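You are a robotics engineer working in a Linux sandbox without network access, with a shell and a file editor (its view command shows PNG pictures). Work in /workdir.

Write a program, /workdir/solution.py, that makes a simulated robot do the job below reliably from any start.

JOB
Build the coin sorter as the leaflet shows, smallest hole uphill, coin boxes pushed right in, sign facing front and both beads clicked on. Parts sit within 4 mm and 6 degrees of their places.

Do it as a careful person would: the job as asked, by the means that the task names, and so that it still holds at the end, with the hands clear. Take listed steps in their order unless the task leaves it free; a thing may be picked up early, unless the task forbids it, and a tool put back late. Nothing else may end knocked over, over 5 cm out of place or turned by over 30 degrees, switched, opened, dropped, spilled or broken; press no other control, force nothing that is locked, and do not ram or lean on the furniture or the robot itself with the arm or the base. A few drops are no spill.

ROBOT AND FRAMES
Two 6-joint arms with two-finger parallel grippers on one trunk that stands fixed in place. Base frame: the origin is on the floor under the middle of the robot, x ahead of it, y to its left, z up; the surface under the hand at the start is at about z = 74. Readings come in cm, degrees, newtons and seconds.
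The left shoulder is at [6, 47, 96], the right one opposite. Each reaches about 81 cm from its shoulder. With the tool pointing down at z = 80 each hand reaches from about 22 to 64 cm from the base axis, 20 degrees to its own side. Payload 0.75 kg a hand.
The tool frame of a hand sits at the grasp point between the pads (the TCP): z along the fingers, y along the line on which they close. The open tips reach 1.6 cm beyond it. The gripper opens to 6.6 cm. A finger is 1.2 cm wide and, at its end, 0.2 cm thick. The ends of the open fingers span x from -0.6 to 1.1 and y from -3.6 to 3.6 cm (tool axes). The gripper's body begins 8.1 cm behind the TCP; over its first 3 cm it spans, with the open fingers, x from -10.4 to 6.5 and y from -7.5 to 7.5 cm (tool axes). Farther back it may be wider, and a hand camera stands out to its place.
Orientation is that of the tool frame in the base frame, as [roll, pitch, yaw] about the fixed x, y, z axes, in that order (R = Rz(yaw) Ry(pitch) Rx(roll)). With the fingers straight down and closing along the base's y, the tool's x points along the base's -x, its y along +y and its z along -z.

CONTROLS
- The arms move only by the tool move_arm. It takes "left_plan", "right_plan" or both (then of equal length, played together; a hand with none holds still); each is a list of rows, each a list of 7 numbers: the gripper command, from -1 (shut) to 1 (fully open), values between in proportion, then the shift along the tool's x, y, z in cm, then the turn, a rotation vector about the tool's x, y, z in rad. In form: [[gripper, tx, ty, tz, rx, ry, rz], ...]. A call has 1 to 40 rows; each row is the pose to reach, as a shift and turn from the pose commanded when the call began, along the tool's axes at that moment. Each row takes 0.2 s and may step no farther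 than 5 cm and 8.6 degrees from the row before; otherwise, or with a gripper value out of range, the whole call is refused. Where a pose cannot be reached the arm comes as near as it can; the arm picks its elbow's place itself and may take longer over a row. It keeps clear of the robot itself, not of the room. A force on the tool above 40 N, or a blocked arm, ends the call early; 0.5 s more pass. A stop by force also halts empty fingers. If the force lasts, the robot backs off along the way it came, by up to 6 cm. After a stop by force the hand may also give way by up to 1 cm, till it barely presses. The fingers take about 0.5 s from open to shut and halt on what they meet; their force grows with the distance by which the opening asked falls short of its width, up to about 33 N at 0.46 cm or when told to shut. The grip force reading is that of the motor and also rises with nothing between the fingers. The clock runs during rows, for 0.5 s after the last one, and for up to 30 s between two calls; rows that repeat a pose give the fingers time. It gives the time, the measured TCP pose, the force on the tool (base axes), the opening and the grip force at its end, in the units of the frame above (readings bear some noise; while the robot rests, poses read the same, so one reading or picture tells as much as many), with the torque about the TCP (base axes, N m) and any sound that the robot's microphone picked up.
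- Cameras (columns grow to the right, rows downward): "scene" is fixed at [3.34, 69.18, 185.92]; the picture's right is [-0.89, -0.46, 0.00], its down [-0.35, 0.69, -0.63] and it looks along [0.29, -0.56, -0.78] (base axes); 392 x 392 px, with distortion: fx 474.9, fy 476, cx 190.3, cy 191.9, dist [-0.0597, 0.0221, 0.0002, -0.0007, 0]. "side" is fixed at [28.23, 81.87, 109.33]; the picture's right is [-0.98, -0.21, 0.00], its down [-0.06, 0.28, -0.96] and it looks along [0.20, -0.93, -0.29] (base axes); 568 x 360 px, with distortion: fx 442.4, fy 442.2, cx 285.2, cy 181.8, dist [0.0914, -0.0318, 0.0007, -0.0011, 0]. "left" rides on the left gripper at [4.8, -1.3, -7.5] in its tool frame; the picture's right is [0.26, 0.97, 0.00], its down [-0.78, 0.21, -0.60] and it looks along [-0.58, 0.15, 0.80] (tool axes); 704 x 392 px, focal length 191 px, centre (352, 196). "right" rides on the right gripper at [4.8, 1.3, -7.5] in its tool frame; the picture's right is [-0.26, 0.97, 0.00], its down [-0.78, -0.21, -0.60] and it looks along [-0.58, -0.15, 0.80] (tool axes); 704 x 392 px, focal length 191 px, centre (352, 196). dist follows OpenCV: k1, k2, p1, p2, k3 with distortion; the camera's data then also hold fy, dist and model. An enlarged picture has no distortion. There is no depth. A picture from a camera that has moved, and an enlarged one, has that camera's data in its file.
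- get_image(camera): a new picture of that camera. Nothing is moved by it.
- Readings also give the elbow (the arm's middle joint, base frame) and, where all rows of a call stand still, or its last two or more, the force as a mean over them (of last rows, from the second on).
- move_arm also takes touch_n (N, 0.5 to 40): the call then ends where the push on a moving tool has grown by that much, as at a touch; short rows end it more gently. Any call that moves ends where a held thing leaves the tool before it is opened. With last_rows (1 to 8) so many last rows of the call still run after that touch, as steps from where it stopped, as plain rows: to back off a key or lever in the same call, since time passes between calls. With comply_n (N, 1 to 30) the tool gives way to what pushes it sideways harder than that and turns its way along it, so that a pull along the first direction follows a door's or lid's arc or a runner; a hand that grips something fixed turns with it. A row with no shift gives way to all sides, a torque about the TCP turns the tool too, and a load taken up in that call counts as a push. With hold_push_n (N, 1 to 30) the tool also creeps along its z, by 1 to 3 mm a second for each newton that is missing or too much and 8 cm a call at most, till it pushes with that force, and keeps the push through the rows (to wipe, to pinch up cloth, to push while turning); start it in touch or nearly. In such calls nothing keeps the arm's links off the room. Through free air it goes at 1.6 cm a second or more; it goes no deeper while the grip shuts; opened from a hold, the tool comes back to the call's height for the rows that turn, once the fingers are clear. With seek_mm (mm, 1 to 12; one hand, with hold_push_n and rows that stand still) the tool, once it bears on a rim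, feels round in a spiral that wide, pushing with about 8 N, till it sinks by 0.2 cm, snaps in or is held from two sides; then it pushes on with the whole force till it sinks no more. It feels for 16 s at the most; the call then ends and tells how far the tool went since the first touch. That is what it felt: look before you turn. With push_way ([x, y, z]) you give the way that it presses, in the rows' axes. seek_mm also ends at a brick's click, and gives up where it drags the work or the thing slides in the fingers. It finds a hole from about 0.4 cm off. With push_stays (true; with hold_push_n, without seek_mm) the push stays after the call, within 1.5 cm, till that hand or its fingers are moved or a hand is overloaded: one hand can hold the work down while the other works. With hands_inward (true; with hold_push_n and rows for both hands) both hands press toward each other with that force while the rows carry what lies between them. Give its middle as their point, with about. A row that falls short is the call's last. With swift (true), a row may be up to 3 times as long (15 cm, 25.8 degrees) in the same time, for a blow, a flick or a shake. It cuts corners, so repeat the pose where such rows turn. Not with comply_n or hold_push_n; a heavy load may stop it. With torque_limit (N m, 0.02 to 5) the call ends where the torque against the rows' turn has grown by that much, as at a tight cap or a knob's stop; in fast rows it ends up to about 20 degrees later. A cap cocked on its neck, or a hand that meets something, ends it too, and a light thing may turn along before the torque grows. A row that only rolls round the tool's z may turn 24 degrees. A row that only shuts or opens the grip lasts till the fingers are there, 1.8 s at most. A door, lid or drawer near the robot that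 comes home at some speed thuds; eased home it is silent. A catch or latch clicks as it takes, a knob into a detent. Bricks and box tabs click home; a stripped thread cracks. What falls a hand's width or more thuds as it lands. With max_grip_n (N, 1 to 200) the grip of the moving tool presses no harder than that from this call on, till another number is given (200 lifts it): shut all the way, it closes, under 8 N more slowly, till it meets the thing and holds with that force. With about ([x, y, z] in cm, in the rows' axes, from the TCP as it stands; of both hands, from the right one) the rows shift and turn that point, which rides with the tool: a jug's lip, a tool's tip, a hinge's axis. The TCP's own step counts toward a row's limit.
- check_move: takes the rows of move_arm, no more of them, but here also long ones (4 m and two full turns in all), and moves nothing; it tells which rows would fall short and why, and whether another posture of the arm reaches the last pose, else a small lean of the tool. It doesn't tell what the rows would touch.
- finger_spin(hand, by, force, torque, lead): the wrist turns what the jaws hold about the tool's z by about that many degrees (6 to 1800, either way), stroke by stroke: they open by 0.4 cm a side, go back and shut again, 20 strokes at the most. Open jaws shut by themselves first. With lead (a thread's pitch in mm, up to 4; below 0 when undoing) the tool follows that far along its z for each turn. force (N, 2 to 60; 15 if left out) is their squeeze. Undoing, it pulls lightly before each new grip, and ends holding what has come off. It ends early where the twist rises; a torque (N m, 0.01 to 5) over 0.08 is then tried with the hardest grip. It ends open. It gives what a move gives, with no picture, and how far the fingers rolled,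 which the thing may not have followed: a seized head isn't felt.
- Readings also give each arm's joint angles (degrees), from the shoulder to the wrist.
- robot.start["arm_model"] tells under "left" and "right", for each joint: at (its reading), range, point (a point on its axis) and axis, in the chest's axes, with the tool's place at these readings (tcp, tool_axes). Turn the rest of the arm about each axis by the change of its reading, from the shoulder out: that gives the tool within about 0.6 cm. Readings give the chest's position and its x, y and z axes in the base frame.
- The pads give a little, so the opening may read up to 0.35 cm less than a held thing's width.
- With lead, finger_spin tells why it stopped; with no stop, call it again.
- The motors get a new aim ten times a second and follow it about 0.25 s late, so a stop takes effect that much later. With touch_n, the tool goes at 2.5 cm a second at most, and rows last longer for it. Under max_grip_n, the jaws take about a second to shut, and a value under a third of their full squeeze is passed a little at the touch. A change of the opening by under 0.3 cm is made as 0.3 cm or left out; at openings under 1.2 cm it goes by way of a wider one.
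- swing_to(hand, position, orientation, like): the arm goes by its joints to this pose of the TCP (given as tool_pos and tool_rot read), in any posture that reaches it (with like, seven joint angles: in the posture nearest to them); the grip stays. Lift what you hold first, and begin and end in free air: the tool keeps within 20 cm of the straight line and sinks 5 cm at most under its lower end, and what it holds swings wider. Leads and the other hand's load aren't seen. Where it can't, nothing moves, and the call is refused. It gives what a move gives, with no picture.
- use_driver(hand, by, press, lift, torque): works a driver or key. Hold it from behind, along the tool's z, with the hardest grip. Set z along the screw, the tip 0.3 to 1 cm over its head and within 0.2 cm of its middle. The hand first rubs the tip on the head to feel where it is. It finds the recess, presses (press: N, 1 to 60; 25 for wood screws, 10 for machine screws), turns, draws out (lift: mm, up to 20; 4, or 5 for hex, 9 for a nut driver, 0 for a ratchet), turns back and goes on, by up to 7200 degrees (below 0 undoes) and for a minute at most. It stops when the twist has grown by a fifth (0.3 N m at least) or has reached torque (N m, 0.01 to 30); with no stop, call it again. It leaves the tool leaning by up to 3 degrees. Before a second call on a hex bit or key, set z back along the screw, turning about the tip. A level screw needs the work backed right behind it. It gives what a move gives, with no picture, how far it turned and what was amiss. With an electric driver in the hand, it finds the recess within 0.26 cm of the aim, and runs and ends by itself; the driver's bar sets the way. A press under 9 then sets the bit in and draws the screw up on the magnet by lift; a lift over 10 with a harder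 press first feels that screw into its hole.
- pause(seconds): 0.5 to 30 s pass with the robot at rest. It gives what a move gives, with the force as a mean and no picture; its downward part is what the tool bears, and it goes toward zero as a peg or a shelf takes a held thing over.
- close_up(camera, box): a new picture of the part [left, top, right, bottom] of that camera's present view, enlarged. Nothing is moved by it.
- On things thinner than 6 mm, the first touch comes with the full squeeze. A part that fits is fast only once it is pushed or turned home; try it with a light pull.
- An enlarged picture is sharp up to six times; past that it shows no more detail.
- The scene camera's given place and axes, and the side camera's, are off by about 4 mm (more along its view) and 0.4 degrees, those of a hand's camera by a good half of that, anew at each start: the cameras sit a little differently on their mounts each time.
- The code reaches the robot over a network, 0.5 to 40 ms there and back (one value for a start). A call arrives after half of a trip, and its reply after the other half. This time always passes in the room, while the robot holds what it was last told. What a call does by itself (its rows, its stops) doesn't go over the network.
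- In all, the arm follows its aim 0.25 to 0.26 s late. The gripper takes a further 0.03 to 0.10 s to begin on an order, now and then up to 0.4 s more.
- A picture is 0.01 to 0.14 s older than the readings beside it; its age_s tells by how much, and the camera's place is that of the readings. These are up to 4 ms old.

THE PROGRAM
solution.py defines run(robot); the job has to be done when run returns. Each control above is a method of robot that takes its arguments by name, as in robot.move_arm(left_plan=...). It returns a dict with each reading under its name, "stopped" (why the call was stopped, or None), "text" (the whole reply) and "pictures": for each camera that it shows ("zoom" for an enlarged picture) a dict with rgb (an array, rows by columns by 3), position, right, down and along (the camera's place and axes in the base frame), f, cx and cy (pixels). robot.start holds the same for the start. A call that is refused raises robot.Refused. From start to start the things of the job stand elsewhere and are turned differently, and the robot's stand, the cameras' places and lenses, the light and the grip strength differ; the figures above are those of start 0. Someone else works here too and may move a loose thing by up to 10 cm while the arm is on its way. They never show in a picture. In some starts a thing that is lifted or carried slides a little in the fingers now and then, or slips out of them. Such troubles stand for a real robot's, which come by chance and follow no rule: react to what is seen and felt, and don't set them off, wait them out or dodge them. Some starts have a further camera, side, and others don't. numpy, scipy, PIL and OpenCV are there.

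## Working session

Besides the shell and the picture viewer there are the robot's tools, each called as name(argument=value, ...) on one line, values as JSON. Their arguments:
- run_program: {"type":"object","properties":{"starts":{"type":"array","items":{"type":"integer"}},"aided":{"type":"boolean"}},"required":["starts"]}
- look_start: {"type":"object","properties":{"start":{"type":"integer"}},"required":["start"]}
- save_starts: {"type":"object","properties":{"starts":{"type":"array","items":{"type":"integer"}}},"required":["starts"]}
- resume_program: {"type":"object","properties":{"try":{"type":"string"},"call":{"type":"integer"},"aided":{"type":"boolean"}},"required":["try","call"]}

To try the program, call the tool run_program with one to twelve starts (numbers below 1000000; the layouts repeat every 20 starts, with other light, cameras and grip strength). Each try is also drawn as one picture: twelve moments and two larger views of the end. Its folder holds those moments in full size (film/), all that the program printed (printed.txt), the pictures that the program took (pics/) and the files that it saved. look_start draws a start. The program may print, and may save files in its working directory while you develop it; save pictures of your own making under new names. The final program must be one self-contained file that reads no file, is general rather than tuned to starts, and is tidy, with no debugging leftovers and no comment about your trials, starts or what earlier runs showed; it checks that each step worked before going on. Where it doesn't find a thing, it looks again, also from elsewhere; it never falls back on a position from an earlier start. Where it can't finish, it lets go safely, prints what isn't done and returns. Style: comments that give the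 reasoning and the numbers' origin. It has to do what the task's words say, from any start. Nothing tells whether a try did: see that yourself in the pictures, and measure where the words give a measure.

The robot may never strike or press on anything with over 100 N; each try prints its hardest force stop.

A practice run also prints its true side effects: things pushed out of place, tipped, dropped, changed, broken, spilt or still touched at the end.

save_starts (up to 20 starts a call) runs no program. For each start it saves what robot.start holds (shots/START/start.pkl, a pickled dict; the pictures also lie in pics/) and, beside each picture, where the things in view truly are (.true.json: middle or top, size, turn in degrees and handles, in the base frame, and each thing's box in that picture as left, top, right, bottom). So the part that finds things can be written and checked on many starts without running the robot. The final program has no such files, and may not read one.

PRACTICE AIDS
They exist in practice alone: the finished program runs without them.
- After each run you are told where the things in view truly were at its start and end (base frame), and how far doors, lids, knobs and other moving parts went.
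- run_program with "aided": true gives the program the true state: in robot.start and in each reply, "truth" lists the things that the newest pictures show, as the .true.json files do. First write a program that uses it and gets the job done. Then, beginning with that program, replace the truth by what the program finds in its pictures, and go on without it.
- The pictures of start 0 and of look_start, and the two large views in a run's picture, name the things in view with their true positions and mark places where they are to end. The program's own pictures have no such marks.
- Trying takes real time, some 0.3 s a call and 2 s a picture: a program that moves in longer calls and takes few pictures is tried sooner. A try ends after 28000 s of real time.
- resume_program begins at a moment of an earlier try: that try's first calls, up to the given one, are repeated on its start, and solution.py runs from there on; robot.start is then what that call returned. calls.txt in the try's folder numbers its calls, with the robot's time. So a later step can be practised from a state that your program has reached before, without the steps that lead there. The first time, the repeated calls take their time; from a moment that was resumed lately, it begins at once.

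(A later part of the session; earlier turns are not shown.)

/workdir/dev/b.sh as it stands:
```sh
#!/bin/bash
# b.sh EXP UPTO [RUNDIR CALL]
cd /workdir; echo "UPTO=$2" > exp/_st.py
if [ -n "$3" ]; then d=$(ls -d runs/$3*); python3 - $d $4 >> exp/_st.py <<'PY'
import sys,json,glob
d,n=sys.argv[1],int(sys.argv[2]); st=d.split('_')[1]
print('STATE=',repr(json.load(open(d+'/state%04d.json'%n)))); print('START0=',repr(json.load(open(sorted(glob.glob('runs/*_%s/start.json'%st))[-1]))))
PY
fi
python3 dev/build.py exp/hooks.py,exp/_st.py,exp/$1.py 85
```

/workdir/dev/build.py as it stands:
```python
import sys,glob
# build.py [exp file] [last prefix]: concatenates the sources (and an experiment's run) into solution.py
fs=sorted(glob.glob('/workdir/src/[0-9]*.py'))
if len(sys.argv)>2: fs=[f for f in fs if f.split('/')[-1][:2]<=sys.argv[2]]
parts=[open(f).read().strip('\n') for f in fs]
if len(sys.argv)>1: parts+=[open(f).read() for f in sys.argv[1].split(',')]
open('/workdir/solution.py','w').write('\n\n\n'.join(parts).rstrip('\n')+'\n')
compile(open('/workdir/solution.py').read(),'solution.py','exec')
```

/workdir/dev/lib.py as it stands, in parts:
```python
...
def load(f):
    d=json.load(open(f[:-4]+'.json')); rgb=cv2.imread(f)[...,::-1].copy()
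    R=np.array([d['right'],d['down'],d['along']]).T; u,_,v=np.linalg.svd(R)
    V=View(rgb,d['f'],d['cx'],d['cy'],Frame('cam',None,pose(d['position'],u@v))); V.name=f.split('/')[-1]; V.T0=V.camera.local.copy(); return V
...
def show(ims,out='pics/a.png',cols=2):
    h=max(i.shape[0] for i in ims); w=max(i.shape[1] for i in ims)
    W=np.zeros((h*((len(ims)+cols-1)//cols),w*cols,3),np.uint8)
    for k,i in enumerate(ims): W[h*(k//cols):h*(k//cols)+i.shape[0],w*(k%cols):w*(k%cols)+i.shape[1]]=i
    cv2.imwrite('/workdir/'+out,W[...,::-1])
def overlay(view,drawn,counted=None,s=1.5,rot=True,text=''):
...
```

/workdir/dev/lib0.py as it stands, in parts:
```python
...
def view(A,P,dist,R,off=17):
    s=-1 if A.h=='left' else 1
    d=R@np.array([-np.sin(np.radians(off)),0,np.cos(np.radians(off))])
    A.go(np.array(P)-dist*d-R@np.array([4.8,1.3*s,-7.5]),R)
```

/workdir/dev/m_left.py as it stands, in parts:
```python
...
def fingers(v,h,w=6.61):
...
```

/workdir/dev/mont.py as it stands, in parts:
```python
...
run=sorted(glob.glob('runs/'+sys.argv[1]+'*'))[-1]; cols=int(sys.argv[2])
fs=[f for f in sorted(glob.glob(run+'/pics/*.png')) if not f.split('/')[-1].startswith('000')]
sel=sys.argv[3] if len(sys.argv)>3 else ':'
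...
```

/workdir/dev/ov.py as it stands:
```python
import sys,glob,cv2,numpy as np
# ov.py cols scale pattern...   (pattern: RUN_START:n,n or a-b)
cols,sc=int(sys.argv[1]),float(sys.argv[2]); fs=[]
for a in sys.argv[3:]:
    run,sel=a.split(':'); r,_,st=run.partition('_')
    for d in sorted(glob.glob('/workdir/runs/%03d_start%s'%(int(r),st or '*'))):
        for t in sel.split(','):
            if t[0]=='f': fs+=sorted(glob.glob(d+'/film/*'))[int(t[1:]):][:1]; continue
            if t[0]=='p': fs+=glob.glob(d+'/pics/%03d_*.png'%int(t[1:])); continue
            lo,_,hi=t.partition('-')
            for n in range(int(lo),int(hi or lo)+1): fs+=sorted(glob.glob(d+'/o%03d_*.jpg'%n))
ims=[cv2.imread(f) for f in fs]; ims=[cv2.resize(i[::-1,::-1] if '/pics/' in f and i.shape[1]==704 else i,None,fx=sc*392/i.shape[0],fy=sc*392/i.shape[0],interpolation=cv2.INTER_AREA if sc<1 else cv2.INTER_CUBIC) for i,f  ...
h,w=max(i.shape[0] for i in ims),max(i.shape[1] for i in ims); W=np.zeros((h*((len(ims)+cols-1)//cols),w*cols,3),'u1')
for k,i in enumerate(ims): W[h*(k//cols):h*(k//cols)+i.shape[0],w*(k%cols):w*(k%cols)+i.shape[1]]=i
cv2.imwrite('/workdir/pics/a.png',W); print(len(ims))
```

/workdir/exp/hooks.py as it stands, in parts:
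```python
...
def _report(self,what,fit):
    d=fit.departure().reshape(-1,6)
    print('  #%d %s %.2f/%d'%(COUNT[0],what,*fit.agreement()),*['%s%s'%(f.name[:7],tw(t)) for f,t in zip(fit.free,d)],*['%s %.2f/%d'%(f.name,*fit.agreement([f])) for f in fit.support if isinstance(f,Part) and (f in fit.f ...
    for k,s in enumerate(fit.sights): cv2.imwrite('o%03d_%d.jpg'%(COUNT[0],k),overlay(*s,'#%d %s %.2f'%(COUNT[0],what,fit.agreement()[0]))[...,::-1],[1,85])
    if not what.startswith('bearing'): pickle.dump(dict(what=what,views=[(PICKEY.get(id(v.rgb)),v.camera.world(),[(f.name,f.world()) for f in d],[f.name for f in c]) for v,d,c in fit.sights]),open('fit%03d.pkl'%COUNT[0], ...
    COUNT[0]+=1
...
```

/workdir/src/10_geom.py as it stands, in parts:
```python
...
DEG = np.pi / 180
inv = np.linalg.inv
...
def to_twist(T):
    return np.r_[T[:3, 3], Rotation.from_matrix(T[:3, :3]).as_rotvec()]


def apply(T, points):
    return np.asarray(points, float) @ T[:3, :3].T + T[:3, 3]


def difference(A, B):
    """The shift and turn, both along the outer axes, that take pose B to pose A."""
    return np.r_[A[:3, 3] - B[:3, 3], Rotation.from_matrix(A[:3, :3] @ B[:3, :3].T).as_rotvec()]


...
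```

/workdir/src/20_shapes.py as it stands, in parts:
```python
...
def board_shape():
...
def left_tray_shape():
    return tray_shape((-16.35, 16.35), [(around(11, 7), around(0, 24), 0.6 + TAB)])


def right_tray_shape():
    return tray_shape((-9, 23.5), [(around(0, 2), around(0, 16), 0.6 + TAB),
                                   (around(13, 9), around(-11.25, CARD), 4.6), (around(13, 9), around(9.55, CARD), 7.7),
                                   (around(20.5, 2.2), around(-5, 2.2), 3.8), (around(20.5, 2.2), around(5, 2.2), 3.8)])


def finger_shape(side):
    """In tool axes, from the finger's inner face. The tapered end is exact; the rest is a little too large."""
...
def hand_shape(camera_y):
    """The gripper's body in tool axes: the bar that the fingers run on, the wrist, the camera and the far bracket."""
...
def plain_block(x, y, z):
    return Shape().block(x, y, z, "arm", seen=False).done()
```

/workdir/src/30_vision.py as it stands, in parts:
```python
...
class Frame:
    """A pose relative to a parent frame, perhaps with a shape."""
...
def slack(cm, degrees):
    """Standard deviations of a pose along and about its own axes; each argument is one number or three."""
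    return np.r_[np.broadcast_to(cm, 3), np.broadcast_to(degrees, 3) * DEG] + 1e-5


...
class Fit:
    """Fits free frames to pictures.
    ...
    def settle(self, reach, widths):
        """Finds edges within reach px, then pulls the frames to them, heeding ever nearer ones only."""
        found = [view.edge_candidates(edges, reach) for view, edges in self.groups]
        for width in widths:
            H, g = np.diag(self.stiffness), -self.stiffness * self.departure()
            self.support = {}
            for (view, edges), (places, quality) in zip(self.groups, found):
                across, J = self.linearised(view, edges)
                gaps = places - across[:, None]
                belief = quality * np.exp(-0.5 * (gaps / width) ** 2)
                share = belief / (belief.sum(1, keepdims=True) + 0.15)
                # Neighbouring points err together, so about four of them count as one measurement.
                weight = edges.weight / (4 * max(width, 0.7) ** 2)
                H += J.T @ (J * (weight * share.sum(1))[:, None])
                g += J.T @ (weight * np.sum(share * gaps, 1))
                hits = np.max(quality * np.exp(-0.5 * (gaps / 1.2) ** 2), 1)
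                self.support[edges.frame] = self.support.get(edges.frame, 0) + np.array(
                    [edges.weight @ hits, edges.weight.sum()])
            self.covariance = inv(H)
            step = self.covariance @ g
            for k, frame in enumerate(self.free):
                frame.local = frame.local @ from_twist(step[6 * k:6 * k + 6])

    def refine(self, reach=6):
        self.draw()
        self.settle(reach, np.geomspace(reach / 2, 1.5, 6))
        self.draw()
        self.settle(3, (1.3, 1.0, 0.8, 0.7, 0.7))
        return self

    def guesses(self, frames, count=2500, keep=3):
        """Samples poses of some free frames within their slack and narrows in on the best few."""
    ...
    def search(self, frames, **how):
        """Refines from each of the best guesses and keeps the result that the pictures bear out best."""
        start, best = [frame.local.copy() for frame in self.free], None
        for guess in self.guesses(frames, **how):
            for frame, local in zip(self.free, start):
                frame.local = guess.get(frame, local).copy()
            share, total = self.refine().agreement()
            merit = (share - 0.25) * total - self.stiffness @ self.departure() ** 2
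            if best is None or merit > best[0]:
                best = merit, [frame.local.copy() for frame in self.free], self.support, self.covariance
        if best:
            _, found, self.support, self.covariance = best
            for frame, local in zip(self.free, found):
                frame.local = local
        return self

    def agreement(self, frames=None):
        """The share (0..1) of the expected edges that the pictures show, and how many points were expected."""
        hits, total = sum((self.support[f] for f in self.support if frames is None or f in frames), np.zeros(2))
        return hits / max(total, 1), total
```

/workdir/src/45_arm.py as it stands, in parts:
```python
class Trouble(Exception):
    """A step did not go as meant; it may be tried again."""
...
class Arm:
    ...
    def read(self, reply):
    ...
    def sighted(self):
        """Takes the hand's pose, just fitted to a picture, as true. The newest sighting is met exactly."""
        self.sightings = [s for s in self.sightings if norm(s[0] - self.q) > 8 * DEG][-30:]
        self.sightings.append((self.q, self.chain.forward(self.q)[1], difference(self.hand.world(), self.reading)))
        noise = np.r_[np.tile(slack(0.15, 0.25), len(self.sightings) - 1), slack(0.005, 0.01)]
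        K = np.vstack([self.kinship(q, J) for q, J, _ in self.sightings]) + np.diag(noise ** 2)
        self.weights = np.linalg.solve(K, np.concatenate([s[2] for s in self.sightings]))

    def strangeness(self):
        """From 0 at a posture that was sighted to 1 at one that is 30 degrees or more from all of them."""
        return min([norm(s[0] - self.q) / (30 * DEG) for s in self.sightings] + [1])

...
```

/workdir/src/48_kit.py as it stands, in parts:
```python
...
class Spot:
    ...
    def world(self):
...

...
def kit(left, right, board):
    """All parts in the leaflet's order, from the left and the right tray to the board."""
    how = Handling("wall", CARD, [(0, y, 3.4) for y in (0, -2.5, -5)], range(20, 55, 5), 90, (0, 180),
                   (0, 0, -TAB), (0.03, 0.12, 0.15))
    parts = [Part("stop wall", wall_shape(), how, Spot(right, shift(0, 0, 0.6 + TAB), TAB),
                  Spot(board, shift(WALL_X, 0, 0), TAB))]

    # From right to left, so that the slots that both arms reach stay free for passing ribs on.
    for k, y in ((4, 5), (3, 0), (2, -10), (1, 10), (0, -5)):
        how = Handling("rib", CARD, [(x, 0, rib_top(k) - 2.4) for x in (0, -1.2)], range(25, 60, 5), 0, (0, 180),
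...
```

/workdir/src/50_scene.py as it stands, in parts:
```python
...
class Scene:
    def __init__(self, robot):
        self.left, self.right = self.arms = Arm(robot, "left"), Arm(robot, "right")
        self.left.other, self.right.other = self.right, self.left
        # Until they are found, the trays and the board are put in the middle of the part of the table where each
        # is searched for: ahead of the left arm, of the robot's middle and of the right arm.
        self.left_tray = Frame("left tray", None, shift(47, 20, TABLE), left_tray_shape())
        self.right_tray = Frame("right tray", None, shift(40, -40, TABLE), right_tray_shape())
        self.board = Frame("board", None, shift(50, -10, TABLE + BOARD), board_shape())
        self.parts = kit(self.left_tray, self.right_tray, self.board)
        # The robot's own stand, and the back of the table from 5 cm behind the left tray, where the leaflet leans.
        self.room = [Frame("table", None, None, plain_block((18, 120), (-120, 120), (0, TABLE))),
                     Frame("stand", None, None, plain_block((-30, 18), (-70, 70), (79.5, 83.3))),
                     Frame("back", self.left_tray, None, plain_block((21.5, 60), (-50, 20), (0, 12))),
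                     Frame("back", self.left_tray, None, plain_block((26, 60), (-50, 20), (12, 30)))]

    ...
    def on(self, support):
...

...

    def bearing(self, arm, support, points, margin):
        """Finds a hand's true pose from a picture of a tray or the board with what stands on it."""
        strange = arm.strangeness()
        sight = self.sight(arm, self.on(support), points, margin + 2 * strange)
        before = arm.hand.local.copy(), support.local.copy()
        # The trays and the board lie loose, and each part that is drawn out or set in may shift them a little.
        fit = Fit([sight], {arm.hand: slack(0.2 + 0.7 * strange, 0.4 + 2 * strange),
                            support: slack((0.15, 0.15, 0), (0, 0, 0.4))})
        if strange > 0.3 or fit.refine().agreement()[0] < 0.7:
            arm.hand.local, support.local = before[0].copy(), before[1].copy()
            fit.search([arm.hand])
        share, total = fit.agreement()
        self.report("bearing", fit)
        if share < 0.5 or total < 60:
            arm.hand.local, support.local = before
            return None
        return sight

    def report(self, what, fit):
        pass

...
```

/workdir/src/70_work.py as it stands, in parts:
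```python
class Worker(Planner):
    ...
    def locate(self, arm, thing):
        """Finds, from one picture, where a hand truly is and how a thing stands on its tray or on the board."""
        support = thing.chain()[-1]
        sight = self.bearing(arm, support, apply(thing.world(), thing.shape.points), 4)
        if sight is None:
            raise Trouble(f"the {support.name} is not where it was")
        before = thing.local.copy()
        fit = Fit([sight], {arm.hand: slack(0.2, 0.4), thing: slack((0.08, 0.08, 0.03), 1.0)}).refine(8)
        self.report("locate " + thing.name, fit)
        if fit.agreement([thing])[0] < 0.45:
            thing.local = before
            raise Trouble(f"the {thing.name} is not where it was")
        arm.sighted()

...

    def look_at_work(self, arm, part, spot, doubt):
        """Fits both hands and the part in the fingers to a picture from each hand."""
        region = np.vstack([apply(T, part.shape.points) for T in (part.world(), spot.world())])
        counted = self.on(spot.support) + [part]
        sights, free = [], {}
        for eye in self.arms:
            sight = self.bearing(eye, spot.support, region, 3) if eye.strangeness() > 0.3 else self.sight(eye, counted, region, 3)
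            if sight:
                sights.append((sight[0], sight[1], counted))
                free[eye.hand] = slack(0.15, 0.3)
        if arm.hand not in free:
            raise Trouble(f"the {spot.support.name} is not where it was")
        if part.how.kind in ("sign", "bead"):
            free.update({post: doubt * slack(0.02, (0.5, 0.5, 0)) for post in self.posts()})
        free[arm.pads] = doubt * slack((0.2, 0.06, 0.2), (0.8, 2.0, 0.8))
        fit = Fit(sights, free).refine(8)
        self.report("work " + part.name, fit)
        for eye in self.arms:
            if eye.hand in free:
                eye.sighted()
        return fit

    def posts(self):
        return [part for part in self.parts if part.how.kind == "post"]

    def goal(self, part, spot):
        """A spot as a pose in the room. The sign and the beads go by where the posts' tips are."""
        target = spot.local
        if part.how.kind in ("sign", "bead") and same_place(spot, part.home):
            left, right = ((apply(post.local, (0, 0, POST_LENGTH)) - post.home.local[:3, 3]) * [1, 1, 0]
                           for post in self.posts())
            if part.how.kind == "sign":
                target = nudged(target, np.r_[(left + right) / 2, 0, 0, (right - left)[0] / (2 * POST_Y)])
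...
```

```bash
cd /workdir; tail -n 60 runs/020_start0/printed.txt | cut -c1-230; python3 dev/ov.py 2 1 20_0:178-182
```

```text
  #160 locate green box 0.76/833 right h[ 0.  0.06 0.  0.25 -0.05 0.05] green b[-0.01 0.04 0.03 0.26 0.16 -0.56] green box 0.82/180
left at [-0.01 0.04 0.03 0.26 0.16 -0.56]
-- checkpoint 548 clock 896 cpu 72
== blue box left lean 45 [-5.6  0.   1.7] to [0.25 2.6  0.  ]
  #161 bearing 0.73/685 left ha[ 0.11 0.16 -0.22 0.39 -0.3  0.03] left tr[ 0.01 -0.  -0.  0.  0.  0.01]
  #162 locate blue box 0.72/689 left ha[-0.  -0.04 0.01 -0.16 0.  -0.05] blue bo[ 0.01 -0.01 -0.02 -0.06 0.03 0.13] blue box 0.88/167
  #163 bearing 0.70/514 left ha[-0.02 0.  -0.03 -0.16 0.05 0.17] left tr[ 0. -0. -0. -0. -0. 0.]
  #164 locate blue box 0.72/506 left ha[ 0.02 0.1 -0.03 0.46 -0.12 0.24] blue bo[ 0.01 0.02 0.03 -0.16 -0.19 -0.65] blue box 0.86/164
pinch miss [-0.03 -0.08  0.05]
opening 1.75 moved [-0.04 0.09 0.11 -0.37 -0.01 -0.08]
lifted, opening 1.75
  #165 bearing 0.90/251 left ha[-0.03 0.13 0.03 0.03 0.16 -0. ] board[-0.  -0.01 -0.  0.  -0.  0.02]
  #166 work blue box 0.77/1699 left ha[ 0.05 -0.06 0.  -0.12 -0.12 -0.18] right h[-0.17 -0.  -0.01 -0.13 0.01 0.1 ] pads[-0.15 0.01 0.11 -0.16 -0.07 0.35] blue box 0.78/355
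  #167 work blue box 0.76/1845 left ha[-0.04 -0.04 -0.02 -0.03 0.09 0. ] right h[-0.01 -0.01 0.  -0.02 0.01 0. ] pads[ 0.  0.01 -0.  0.1 -0.05 0. ] blue box 0.78/411
settled [-0.08  0.02  0.07]
 in 8.01 [-0.02  0.04 -0.07]
  #168 work blue box 0.77/1879 left ha[ 0.01 0.07 0.  0.1 -0.03 0.02] right h[-0.01 0.  -0.01 -0.07 -0.04 0.03] pads[-0.  0.01 0.01 0.01 -0.01 -0.07] blue box 0.83/373
 in 6.68 [-0.07 -0.02 -0.18]
 in 5.34 [-0.04  0.01 -0.01]
  #169 work blue box 0.75/2008 left ha[ 0.  -0.01 0.  0.02 0.  -0.09] right h[-0.  -0.01 0.03 0.03 0.04 -0.13] pads[ 0.01 -0.  -0.02 -0.04 0.23 -0.11] blue box 0.80/344
 in 4.01 [-0.    0.04 -0.02]
 in 2.67 [-0.09  0.09 -0.02]
  #170 work blue box 0.72/2106 left ha[-0.04 0.03 0.  -0.07 0.03 -0.07] right h[ 0.01 0.03 0.01 0.19 0.  -0.02] pads[-0.01 0.  -0.01 0.07 -0.02 -0.04] blue box 0.74/291
 in 1.34 [-0.09 -0.15  0.  ]
 in 0.0 [ 0.02 -0.04  0.05]
pushed [-0.01  0.   -0.01] force [3.0, -7.9, -6.8]
  #171 work blue box 0.69/2039 left ha[ 0.02 0.17 -0.02 0.9 -0.25 0.34] right h[ 0.01 -0.07 -0.02 -0.24 -0.06 -0.02] pads[ 0.  -0.01 -0.  -0.49 -0.35 -0.02] blue box 0.70/225
seen [-0.02 0.09 0.07 -0.14 -0.33 -0.49]
  #172 bearing 0.72/1000 left ha[-0.02 -0.14 0.04 -0.59 0.1 -0.17] board[-0.01 0.02 0.  -0.  -0.  -0.12]
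  #173 locate blue box 0.75/1014 left ha[-0.02 0.05 -0.  0.18 0.09 0.08] blue bo[-0.01 0.08 0.01 0.09 0.26 0.21] blue box 0.80/189
left at [-0.01 0.08 0.01 0.09 0.26 0.21]
-- checkpoint 596 clock 977 cpu 78
== blue box right lean 45 [-5.6  0.   1.7] to [ 0.25 -7.8   0.  ]
  #174 bearing 0.76/1057 right h[-0.  0.09 -0.02 0.15 0.24 0.08] board[ 0.  -0.02 -0.  0.  -0.  0.05]
  #175 locate blue box 0.77/1057 right h[ 0.  0.03 -0.  0.09 -0.03 0.04] blue bo[-0.02 -0.02 0.  -0.18 0.05 -0.6 ] blue box 0.78/195
  #176 bearing 0.77/862 right h[ 0.02 -0.02 -0.  0.04 -0.07 0. ] board[0. 0. 0. 0. 0. 0.]
  #177 locate blue box 0.77/867 right h[ 0.01 0.01 0.  0.02 -0.11 0.01] blue bo[ 0.04 -0.  0.02 -0.24 -0.35 -0. ] blue box 0.79/165
pinch miss [0.05 0.03 0.08]
opening 1.75 moved [-0.09 0.1  0.  -0.08 0.07 -0.28]
lifted, opening 1.75
  #178 bearing 0.73/849 left ha[ 0.  0.12 0.02 0.22 -0.01 0.17] board[-0.01 -0.  0.  0.  -0.  0.04]
  #179 bearing 0.93/210 right h[ 0.03 -0.01 -0.2 -0.26 1.08 0.18] board[ 0. 0. -0. -0. -0. 0.]
  #180 work blue box 0.67/1384 left ha[ 0.02 -0.01 0.  -0.05 -0.03 0.05] right h[-0.08 -0.02 -0.09 0.04 0.46 -0.05] pads[ 0.15 0.01 0.15 0.1 -0.91 -0.16] blue box 0.35/323
  #181 work blue box 0.52/1422 left ha[ 0.29 -0.03 -0.17 0.61 -0.1  0.8 ] right h[ 0.35 0.19 -0.39 0.19 0.08 0.64] pads[-0.01 -0.01 0.12 0.49 -0.03 0.19] blue box 0.33/421
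settled [ 0.11  0.02 -0.04]
 in 8.01 [-0.22 -0.01  0.04]
  #182 work blue box 0.31/1453 left ha[-0.05 -0.14 0.23 -0.28 0.29 0.21] right h[ 0.18 0.12 -0.02 0.26 -0.13 -0.41] pads[-0.01 -0.  0.26 0.6  2.01 -0.69] blue box 0.49/396
 in 6.68 [-0.04  0.05  0.03]
 in 5.34 [-0.   -0.07  0.01]
  #183 work blue box 0.24/1529 left ha[ 0.02 0.07 -0.13 0.31 -0.13 0.03] right h[ 0.14 0.02 -0.04 0.23 -0.37 0.2 ] pads[-0.01 -0.  0.01 0.  0.82 -0.49] blue box 0.59/346
 in 4.01 [ 0.15 -0.11  0.01]
 in 2.67 [-0.   -0.03  0.01]
  #184 work blue box 0.21/1559 left ha[ 0.  -0.16 -0.16 -0.1 -0.06 -0.38] right h[-0.04 -0.04 -0.14 -0.43 0.2  0.06] pads[-0.  -0.01 -0.04 -0.54 0.76 1.07] blue box 0.79/274
 in 1.34 [ 0.01 -0.1  -0.11]
 in 0.0 [ 0.03 -0.14  0.05]
pushed [ 0.06 -0.11  0.05] force [-4.5, -5.3, 3.7]
  #185 work blue box 0.20/1626 left ha[ 0.1 -0.12 -0.13 -0.17 -0.4  0.09] right h[ 0.06 -0.15 -0.2  0.07 0.01 -0.09] pads[-0.04 -0.01 0.07 0.35 -2.03 0.82] blue box 0.76/215
seen [ 0.01 -0.32 0.29 0.31 -2.16 -1.1 ]
  #186 bearing 0.30/744 right h[ 1.91 0.91 -0.71 -1.63 0.53 -1.51] board[ 0.14 -0.06 0.  -0.  0.  0.03]
TROUBLE the board is not where it was
8
```

View /workdir/pics/a.png

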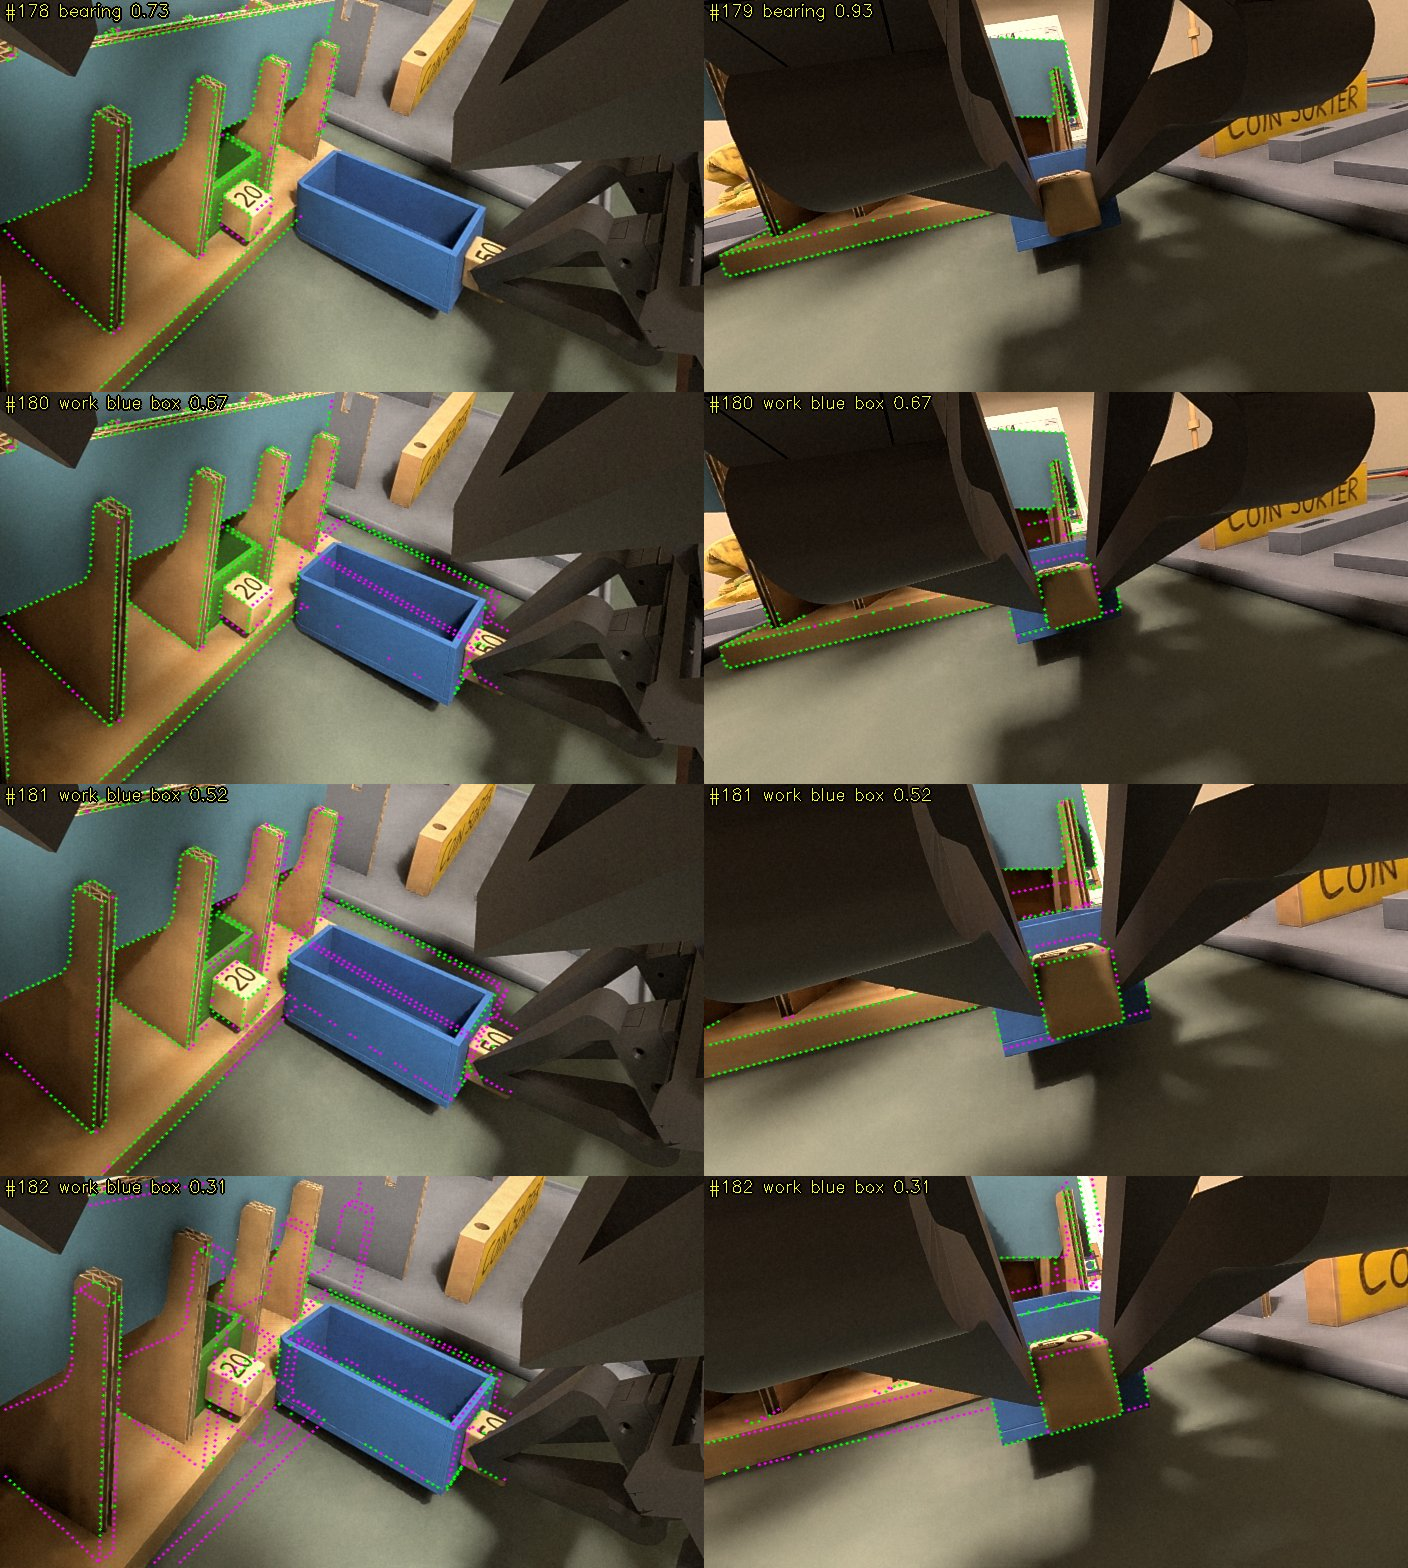

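```bash
cd /workdir; cat dev/lib.py; ls dev exp; sed -n 1,5p runs/020_start0/calls.txt | cut -c1-200; sed -n 597,640p runs/020_start0/calls.txt | cut -c1-160
```

```text
import json,glob,sys,time,pickle
for _f in sorted(glob.glob('/workdir/src/[1-8]*.py')): exec(compile(open(_f).read(),_f,'exec'))
np.set_printoptions(precision=3,suppress=True,linewidth=170)
def load(f):
    d=json.load(open(f[:-4]+'.json')); rgb=cv2.imread(f)[...,::-1].copy()
    R=np.array([d['right'],d['down'],d['along']]).T; u,_,v=np.linalg.svd(R)
    V=View(rgb,d['f'],d['cx'],d['cy'],Frame('cam',None,pose(d['position'],u@v))); V.name=f.split('/')[-1]; V.T0=V.camera.local.copy(); return V
def V_(run,n): return load(sorted(glob.glob('/workdir/runs/%03d*/pics/%03d_*.png'%(run,n)))[0])
def show(ims,out='pics/a.png',cols=2):
    h=max(i.shape[0] for i in ims); w=max(i.shape[1] for i in ims)
    W=np.zeros((h*((len(ims)+cols-1)//cols),w*cols,3),np.uint8)
    for k,i in enumerate(ims): W[h*(k//cols):h*(k//cols)+i.shape[0],w*(k%cols):w*(k%cols)+i.shape[1]]=i
    cv2.imwrite('/workdir/'+out,W[...,::-1])
def overlay(view,drawn,counted=None,s=1.5,rot=True,text=''):
    view.render(drawn); im=cv2.resize(view.rgb,None,fx=s,fy=s,interpolation=cv2.INTER_CUBIC)
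    for fr in (drawn if counted is None else counted):
        e=view.edge_points(fr)
        if not len(e.points): continue
        px=view.pixel_of(apply(fr.world(),e.points)); pl,q=view.edge_candidates(e,3)
        hit=np.max(q*np.exp(-.5*((pl-np.sum(px*e.normal,1)[:,None])/1.2)**2),1)
        for p,h in zip(px,hit):
            cv2.circle(im,tuple(np.rint(((p+.5)*s-.5)*16).astype(int)),16,(0,255,0) if h>.3 else (255,0,255),-1,cv2.LINE_AA,4)
    if rot and view.width==704: im=im[::-1,::-1].copy()
    cv2.putText(im,getattr(view,'name','')+' '+text,(4,14),0,.5,(255,255,0))
    return im
def rectify(view,T,ur,vr,s=50,grid=1):
    U,V=np.meshgrid(np.arange(ur[0],ur[1],1/s),np.arange(vr[1],vr[0],-1/s))
    q=view.pixel_of(apply(T,np.stack([U,V,0*U],-1))).astype('f4')
    im=cv2.remap(view.rgb,q[...,0],q[...,1],cv2.INTER_CUBIC); ov=im.copy()
    for u in range(int(np.ceil(ur[0])),int(ur[1])+1,grid):
        x=int(round((u-ur[0])*s)); cv2.line(ov,(x,0),(x,9999),(0,255,255),1); cv2.putText(im,str(u),(x+2,12),0,.4,(255,255,255))
    for v in range(int(np.ceil(vr[0])),int(vr[1])+1,grid):
        y=int(round((vr[1]-v)*s)); cv2.line(ov,(0,y),(9999,y),(0,255,255),1); cv2.putText(im,str(v),(2,y-2),0,.4,(255,255,255))
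    return cv2.addWeighted(im,.75,ov,.25,0)
def pnp(view,pts,px,rot=True):
    """seed the camera from clicked pixels (in the rotated picture)"""
    from scipy.optimize import least_squares
    px=np.array(px,float); px=[703,391]-px if rot else px; T0=view.camera.local.copy()
    def r(x):
        view.camera.local=T0@from_twist(x); return np.r_[(view.pixel_of(pts)-px).ravel(),x/slack(2,5)]
    r(least_squares(r,np.zeros(6)).x)
def bundle(views,build,P,free,rounds=((8,4),(5,2.5),(4,1.5),(3,1),(3,.8)),cam=slack(2,5),verbose=True):
    """build(P)->list of frames (world poses); fits cameras and the parameters in free {name:sigma}"""
    P0=dict(P); names=list(free); Tp=[v.camera.local.copy() for v in views]
    for reach,width in rounds:
        frames=build(P); groups=[]
        for iv,v in enumerate(views):
            v.render(frames+getattr(v,'extra',[]))
            for k,fr in enumerate(frames):
                e=v.edge_points(fr,3.0)
                if len(e.points): groups.append((iv,k,e,*v.edge_candidates(e,reach)))
        for it in range(3):
            def pts(frs,k,e):
                sh=frs[k].shape; en=sh.points[sh.edge_ends[e.index]]
                return apply(frs[k].world(),en[:,0]+e.along[:,None]*(en[:,1]-en[:,0]))
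            frs=build(P); alt=[build({**P,n:P[n]+1e-3}) for n in names]
            N=6*len(views)+len(names); st=np.r_[np.tile(1/cam**2,len(views)),[1/free[n]**2 for n in names]]
            dep=np.r_[np.concatenate([to_twist(inv(T)@v.camera.local) for T,v in zip(Tp,views)]),[P[n]-P0[n] for n in names]]
            H=np.diag(st); g=-st*dep
            for iv,k,e,pl,q in groups:
                v=views[iv]; w=pts(frs,k,e); a=np.sum(v.pixel_of(w)*e.normal,1); J=np.zeros((len(a),N))
                for j in range(6):
                    d=np.zeros(6); d[j]=1e-4
                    J[:,6*iv+j]=(np.sum(v.project(apply(inv(v.camera.world()@from_twist(d)),w))*e.normal,1)-a)/1e-4
                for j in range(len(names)): J[:,6*len(views)+j]=(np.sum(v.pixel_of(pts(alt[j],k,e))*e.normal,1)-a)/1e-3
                gaps=pl-a[:,None]; b=q*np.exp(-.5*(gaps/width)**2); sh=b/(b.sum(1,keepdims=True)+.15); wt=e.weight/(4*width**2)
                H+=J.T@(J*(wt*sh.sum(1))[:,None]); g+=J.T@(wt*np.sum(sh*gaps,1))
            C=inv(H); x=C@g
            for iv,v in enumerate(views): v.camera.local=v.camera.local@from_twist(x[6*iv:6*iv+6])
            for j,n in enumerate(names): P[n]+=x[6*len(views)+j]
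    if verbose: print(' '.join('%s=%.3f(%.3f)'%(n,P[n],np.sqrt(C[6*len(views)+j,6*len(views)+j])) for j,n in enumerate(names)))
    return build(P)
dev:
b.sh
build.py
feas.py
left.json
left_cams.pkl
lib.py
lib0.py
m_base.py
m_box.py
m_left.py
m_right.py
mont.py
ov.py
p.sh
plot.py
rect.py
right.json
right_cams.pkl
right_cams2.pkl
t1.py
t2.py
t3.py
t4.py
t5.py
t6.py
t7.py
t8.py
view0.py
why.py

exp:
_st.py
e1.py
e2.py
e3.py
e4.py
e5.py
hooks.py
raw.py
1 1.5 s move_arm
2 1.5 s get_image
3 3.1 s move_arm
4 3.1 s get_image
5 4.6 s move_arm
597 982.3 s move_arm
598 986.8 s move_arm
599 989.1 s move_arm
600 992.0 s move_arm
601 996.6 s move_arm
602 1001.1 s move_arm
603 1003.0 s move_arm
604 1003.0 s close_up
605 1005.2 s move_arm
606 1005.2 s close_up
607 1007.1 s move_arm
608 1009.2 s move_arm
609 1010.0 s move_arm
610 1014.5 s move_arm
611 1019.4 s move_arm
612 1020.9 s move_arm
613 1025.4 s move_arm
614 1027.2 s move_arm
615 1028.3 s move_arm
616 1028.3 s close_up
617 1028.9 s close_up
618 1031.1 s move_arm
619 1031.1 s close_up
620 1031.1 s close_up
621 1032.6 s move_arm
622 1033.8 s move_arm
623 1034.9 s move_arm
624 1036.0 s move_arm
625 1037.1 s move_arm
626 1039.0 s move_arm
627 1039.0 s close_up
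628 1039.0 s close_up
629 1041.2 s move_arm
630 1042.9 s move_arm
631 1042.9 s close_up
632 1042.9 s close_up
633 1045.1 s move_arm
634 1046.8 s move_arm
635 1046.8 s close_up
636 1046.8 s close_up
637 1049.0 s move_arm
638 1050.7 s move_arm
639 1051.8 s move_arm
640 1051.8 s close_up
```

```bash
cd /workdir; cat >> dev/lib.py <<'EOF'
def dbg(*a): print(*a)
def tw(t): return np.array2string(np.array(t)*[1,1,1,1/DEG,1/DEG,1/DEG],precision=2,suppress_small=True,max_line_width=200).replace('  ',' ')
_KEYS={}
def pic_by_key(d,key):
    if d not in _KEYS:
        kf=d+'/keys.json'
        try: _KEYS[d]=json.load(open(kf))
        except Exception:
            _KEYS[d]={str(int(cv2.imread(f)[::7,::7].astype(int).sum())):f for f in glob.glob(d+'/pics/*.png')}; json.dump(_KEYS[d],open(kf,'w'))
    return _KEYS[d][str(key)]
def load_fit(run,n):
    """views of a saved fit, each with .drawn/.counted frames in world poses (frames shared by name)"""
    d=sorted(glob.glob('/workdir/runs/%s*'%run))[0]; rec=pickle.load(open(d+'/fit%03d.pkl'%n,'rb'))
    L,R,B=Frame('left tray',shape=left_tray_shape()),Frame('right tray',shape=right_tray_shape()),Frame('board',shape=board_shape())
    shapes={f.name:f.shape for f in [L,R,B]+kit(L,R,B)}; shapes.update({'left hand':hand_shape(-1.3),'right hand':hand_shape(1.3),'link':plain_block((-3.5,3.5),(-3.5,3.5),(-3,33))})
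    fs=[finger_shape(-1),finger_shape(1)]; F={}; views=[]
    for key,cam,drawn,counted in rec['views']:
        v=load(pic_by_key(d,key)); v.read=v.camera.local.copy(); v.camera.local=cam; v.drawn=[]; k=0
        for name,T in drawn:
            if name=='finger': v.drawn.append(Frame(name,None,T,fs[k%2])); k+=1
            elif name=='link': v.drawn.append(Frame(name,None,T,shapes[name]))
            else: v.drawn.append(F.setdefault(name,Frame(name,None,T,shapes[name])))
        v.counted=[F[c] for c in counted if c in F]; views.append(v)
    return rec['what'],views,F
EOF
cat > dev/t9.py <<'EOF'
exec(open('/workdir/dev/lib.py').read())
what,vs,F=load_fit('020',180)
box=F['blue box']; T0=box.local.copy()
print(tw(to_twist(inv(F['board'].world())@box.world())))
fit=Fit([(vs[0],vs[0].drawn,[box])],{box:slack(.8,4)}).search([box],count=8000,keep=6)
print(fit.agreement(),tw(to_twist(inv(T0)@box.local)))
c0=vs[1].camera.local.copy()
fit=Fit([(v,v.drawn,v.counted) for v in vs],{box:slack(.5,3),vs[1].camera:slack(1,3)}).search([vs[1].camera],keep=6)
print(fit.agreement(),fit.agreement([box]),tw(to_twist(inv(T0)@box.local)),tw(difference(vs[1].camera.local,c0)))
show([overlay(v,v.drawn,v.counted,s=1.3) for v in vs])
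EOF
python3 dev/t9.py
```

```text
[-10.67 -7.94  0.44 -0.22  0.69  0.07]
(np.float64(0.8199762896202659), np.float64(222.40000000000003)) [-0.02 -0.29 -1.51 -0.  8.73 -0.59]
(np.float64(0.7223429460681381), np.float64(1559.1999999999998)) (np.float64(0.751776663314618), np.float64(344.40000000000003)) [-0.09 -0.02 -1.28 0.22 9.33 -1.7 ] [ 0.05 0.27 -0.46 -0.03 -1.13 -0.76]
```

View /workdir/pics/a.png

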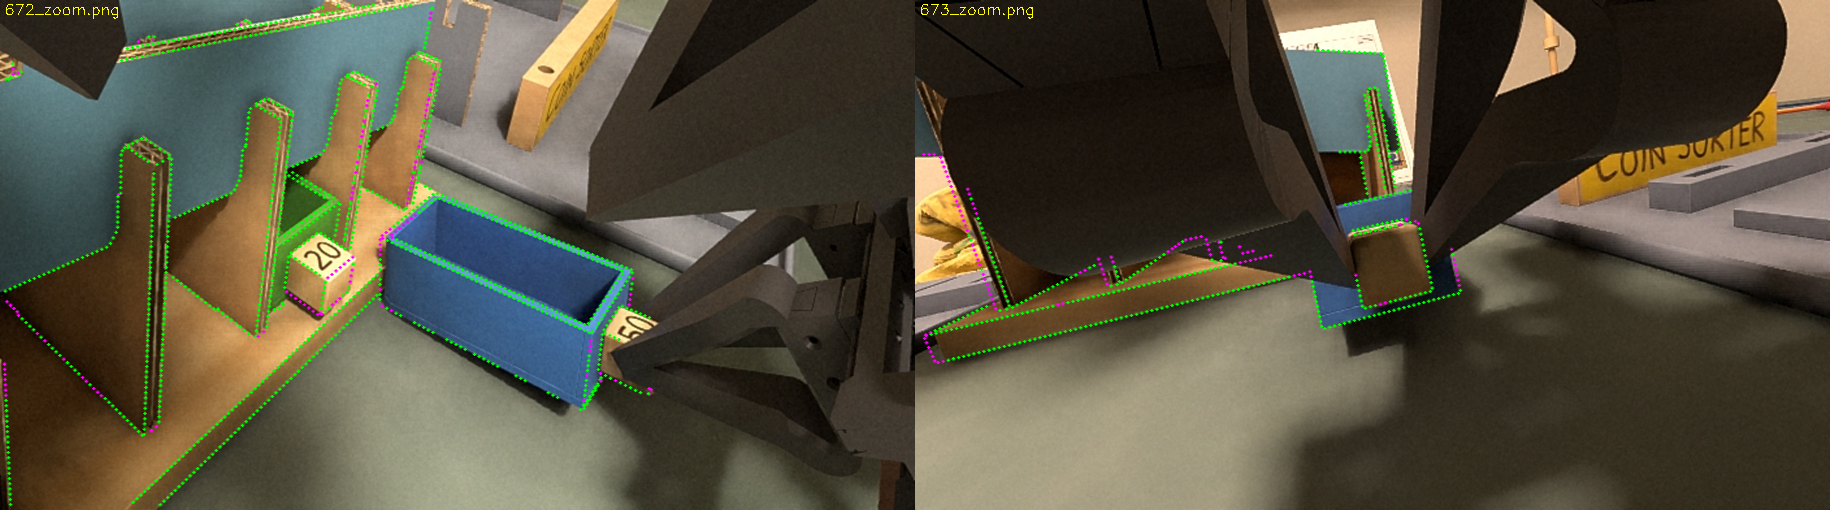

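```bash
cd /workdir; python3 - <<'EOF'
import re
p='src/30_vision.py'; s=open(p).read()
s=s.replace("""                self.support[edges.frame] = self.support.get(edges.frame, 0) + np.array(
                    [edges.weight @ hits, edges.weight.sum()])
""","""                self.support[view, edges.frame] = np.array([edges.weight @ hits, edges.weight.sum()])
""")
s=s.replace("""        for guess in self.guesses(frames, **how):""","""        for guess in [{}] + self.guesses(frames, **how):""")
s=s.replace("""        \"\"\"Refines from each of the best guesses and keeps the result that the pictures bear out best.\"\"\"""","""        \"\"\"Refines from where things are and from the best guesses, and keeps what the pictures bear out best.\"\"\"""")
s=s.replace("""        if best:
            _, found, self.support, self.covariance = best
            for frame, local in zip(self.free, found):
                frame.local = local
        return self

    def agreement(self, frames=None):
        \"\"\"The share (0..1) of the expected edges that the pictures show, and how many points were expected.\"\"\"
        hits, total = sum((self.support[f] for f in self.support if frames is None or f in frames), np.zeros(2))
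        return hits / max(total, 1), total""","""        _, found, self.support, self.covariance = best
        for frame, local in zip(self.free, found):
            frame.local = local
        return self

    def undo(self):
        for frame, local in zip(self.free, self.prior):
            frame.local = local.copy()

    def agreement(self, frames=None, view=None):
        \"\"\"The share (0..1) of the expected edges that the pictures show, and how many points were expected.\"\"\"
        hits, total = sum((counts for (v, f), counts in self.support.items()
                           if (frames is None or f in frames) and view in (None, v)), np.zeros(2))
        return hits / max(total, 1), total""")
open(p,'w').write(s)

p='src/50_scene.py'; s=open(p).read()
a=s.index("    def bearing("); b=s.index("    def report(")
s=s[:a]+'''    def bearing(self, arm, support, sight):
        """Finds a hand's true pose from its picture of a tray or the board with what stands on it."""
        strange = arm.strangeness()
        # The trays and the board lie loose, and each part that is drawn out or set in may shift them a little.
        fit = Fit([(*sight[:2], self.on(support))], {arm.hand: slack(0.2 + 0.7 * strange, 0.4 + 2 * strange),
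                                                     support: slack((0.15, 0.15, 0), (0, 0, 0.4))})
        if strange > 0.3 or fit.refine().agreement()[0] < 0.7:
            fit.undo()
            fit.search([arm.hand])
        share, total = fit.agreement()
        self.report("bearing", fit)
        if share < 0.5 or total < 60:
            fit.undo()
            return False
        return True

'''+s[b:]
open(p,'w').write(s)

p='src/70_work.py'; s=open(p).read()
s=s.replace("""        sight = self.bearing(arm, support, apply(thing.world(), thing.shape.points), 4)
        if sight is None:
""","""        sight = self.sight(arm, self.on(support), apply(thing.world(), thing.shape.points), 4 + 2 * arm.strangeness())
        if not self.bearing(arm, support, sight):
""")
a=s.index("    def look_at_work("); b=s.index("    def posts(")
s=s[:a]+'''    def look_at_work(self, arm, part, spot, doubt):
        """Fits both hands and the part in the fingers to a picture from each hand."""
        region = np.vstack([apply(T, part.shape.points) for T in (part.world(), spot.world())])
        fixed, sights, free = self.on(spot.support), [], {}
        for eye in self.arms:
            strange = eye.strangeness()
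            sight = self.sight(eye, fixed + [part], region, 3 + 2 * strange)
            if self.bearing(eye, spot.support, sight) or eye is arm and sights:
                sights.append(sight)
                free[eye.hand] = slack(0.15 + 0.5 * strange, 0.3 + 1.2 * strange)
        if arm.hand not in free:
            raise Trouble(f"the {spot.support.name} is not where it was")
        if part.how.kind in ("sign", "bead"):
            free.update({post: doubt * slack(0.02, (0.5, 0.5, 0)) for post in self.posts()})
        free[arm.pads] = doubt * slack((0.2, 0.06, 0.2), (0.8, 2.0, 0.8))
        fit = Fit(sights, free).refine(8)
        if doubt >= 1 or fit.agreement([part])[0] < 0.65:
            # The part may have slid or swung between the fingers.
            fit.undo()
            moved = [(view, drawn, counted if view.camera is arm.camera else [part]) for view, drawn, counted in sights]
            wide = {arm.hand: free[arm.hand], arm.pads: slack((0.5, 0.06, 0.5), (0.8, 7, 0.8))}
            self.report("search " + part.name, Fit(moved, wide).search([arm.hand, arm.pads]))
            fit = Fit(sights, free).refine(6)
        self.report("work " + part.name, fit)
        if fit.agreement([part])[0] < 0.5:
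            raise Trouble(f"the {part.name} is not seen in the fingers")
        for eye in self.arms:
            if eye.hand in free:
                eye.sighted()
        return fit

'''+s[b:]
open(p,'w').write(s)
p='exp/hooks.py'; s=open(p).read()
s=s.replace("for f in fit.support if isinstance","for f in dict.fromkeys(k[1] for k in fit.support) if isinstance")
open(p,'w').write(s)
EOF
dev/b.sh e5 19 020_start0 596
```

```text
(no output)
```

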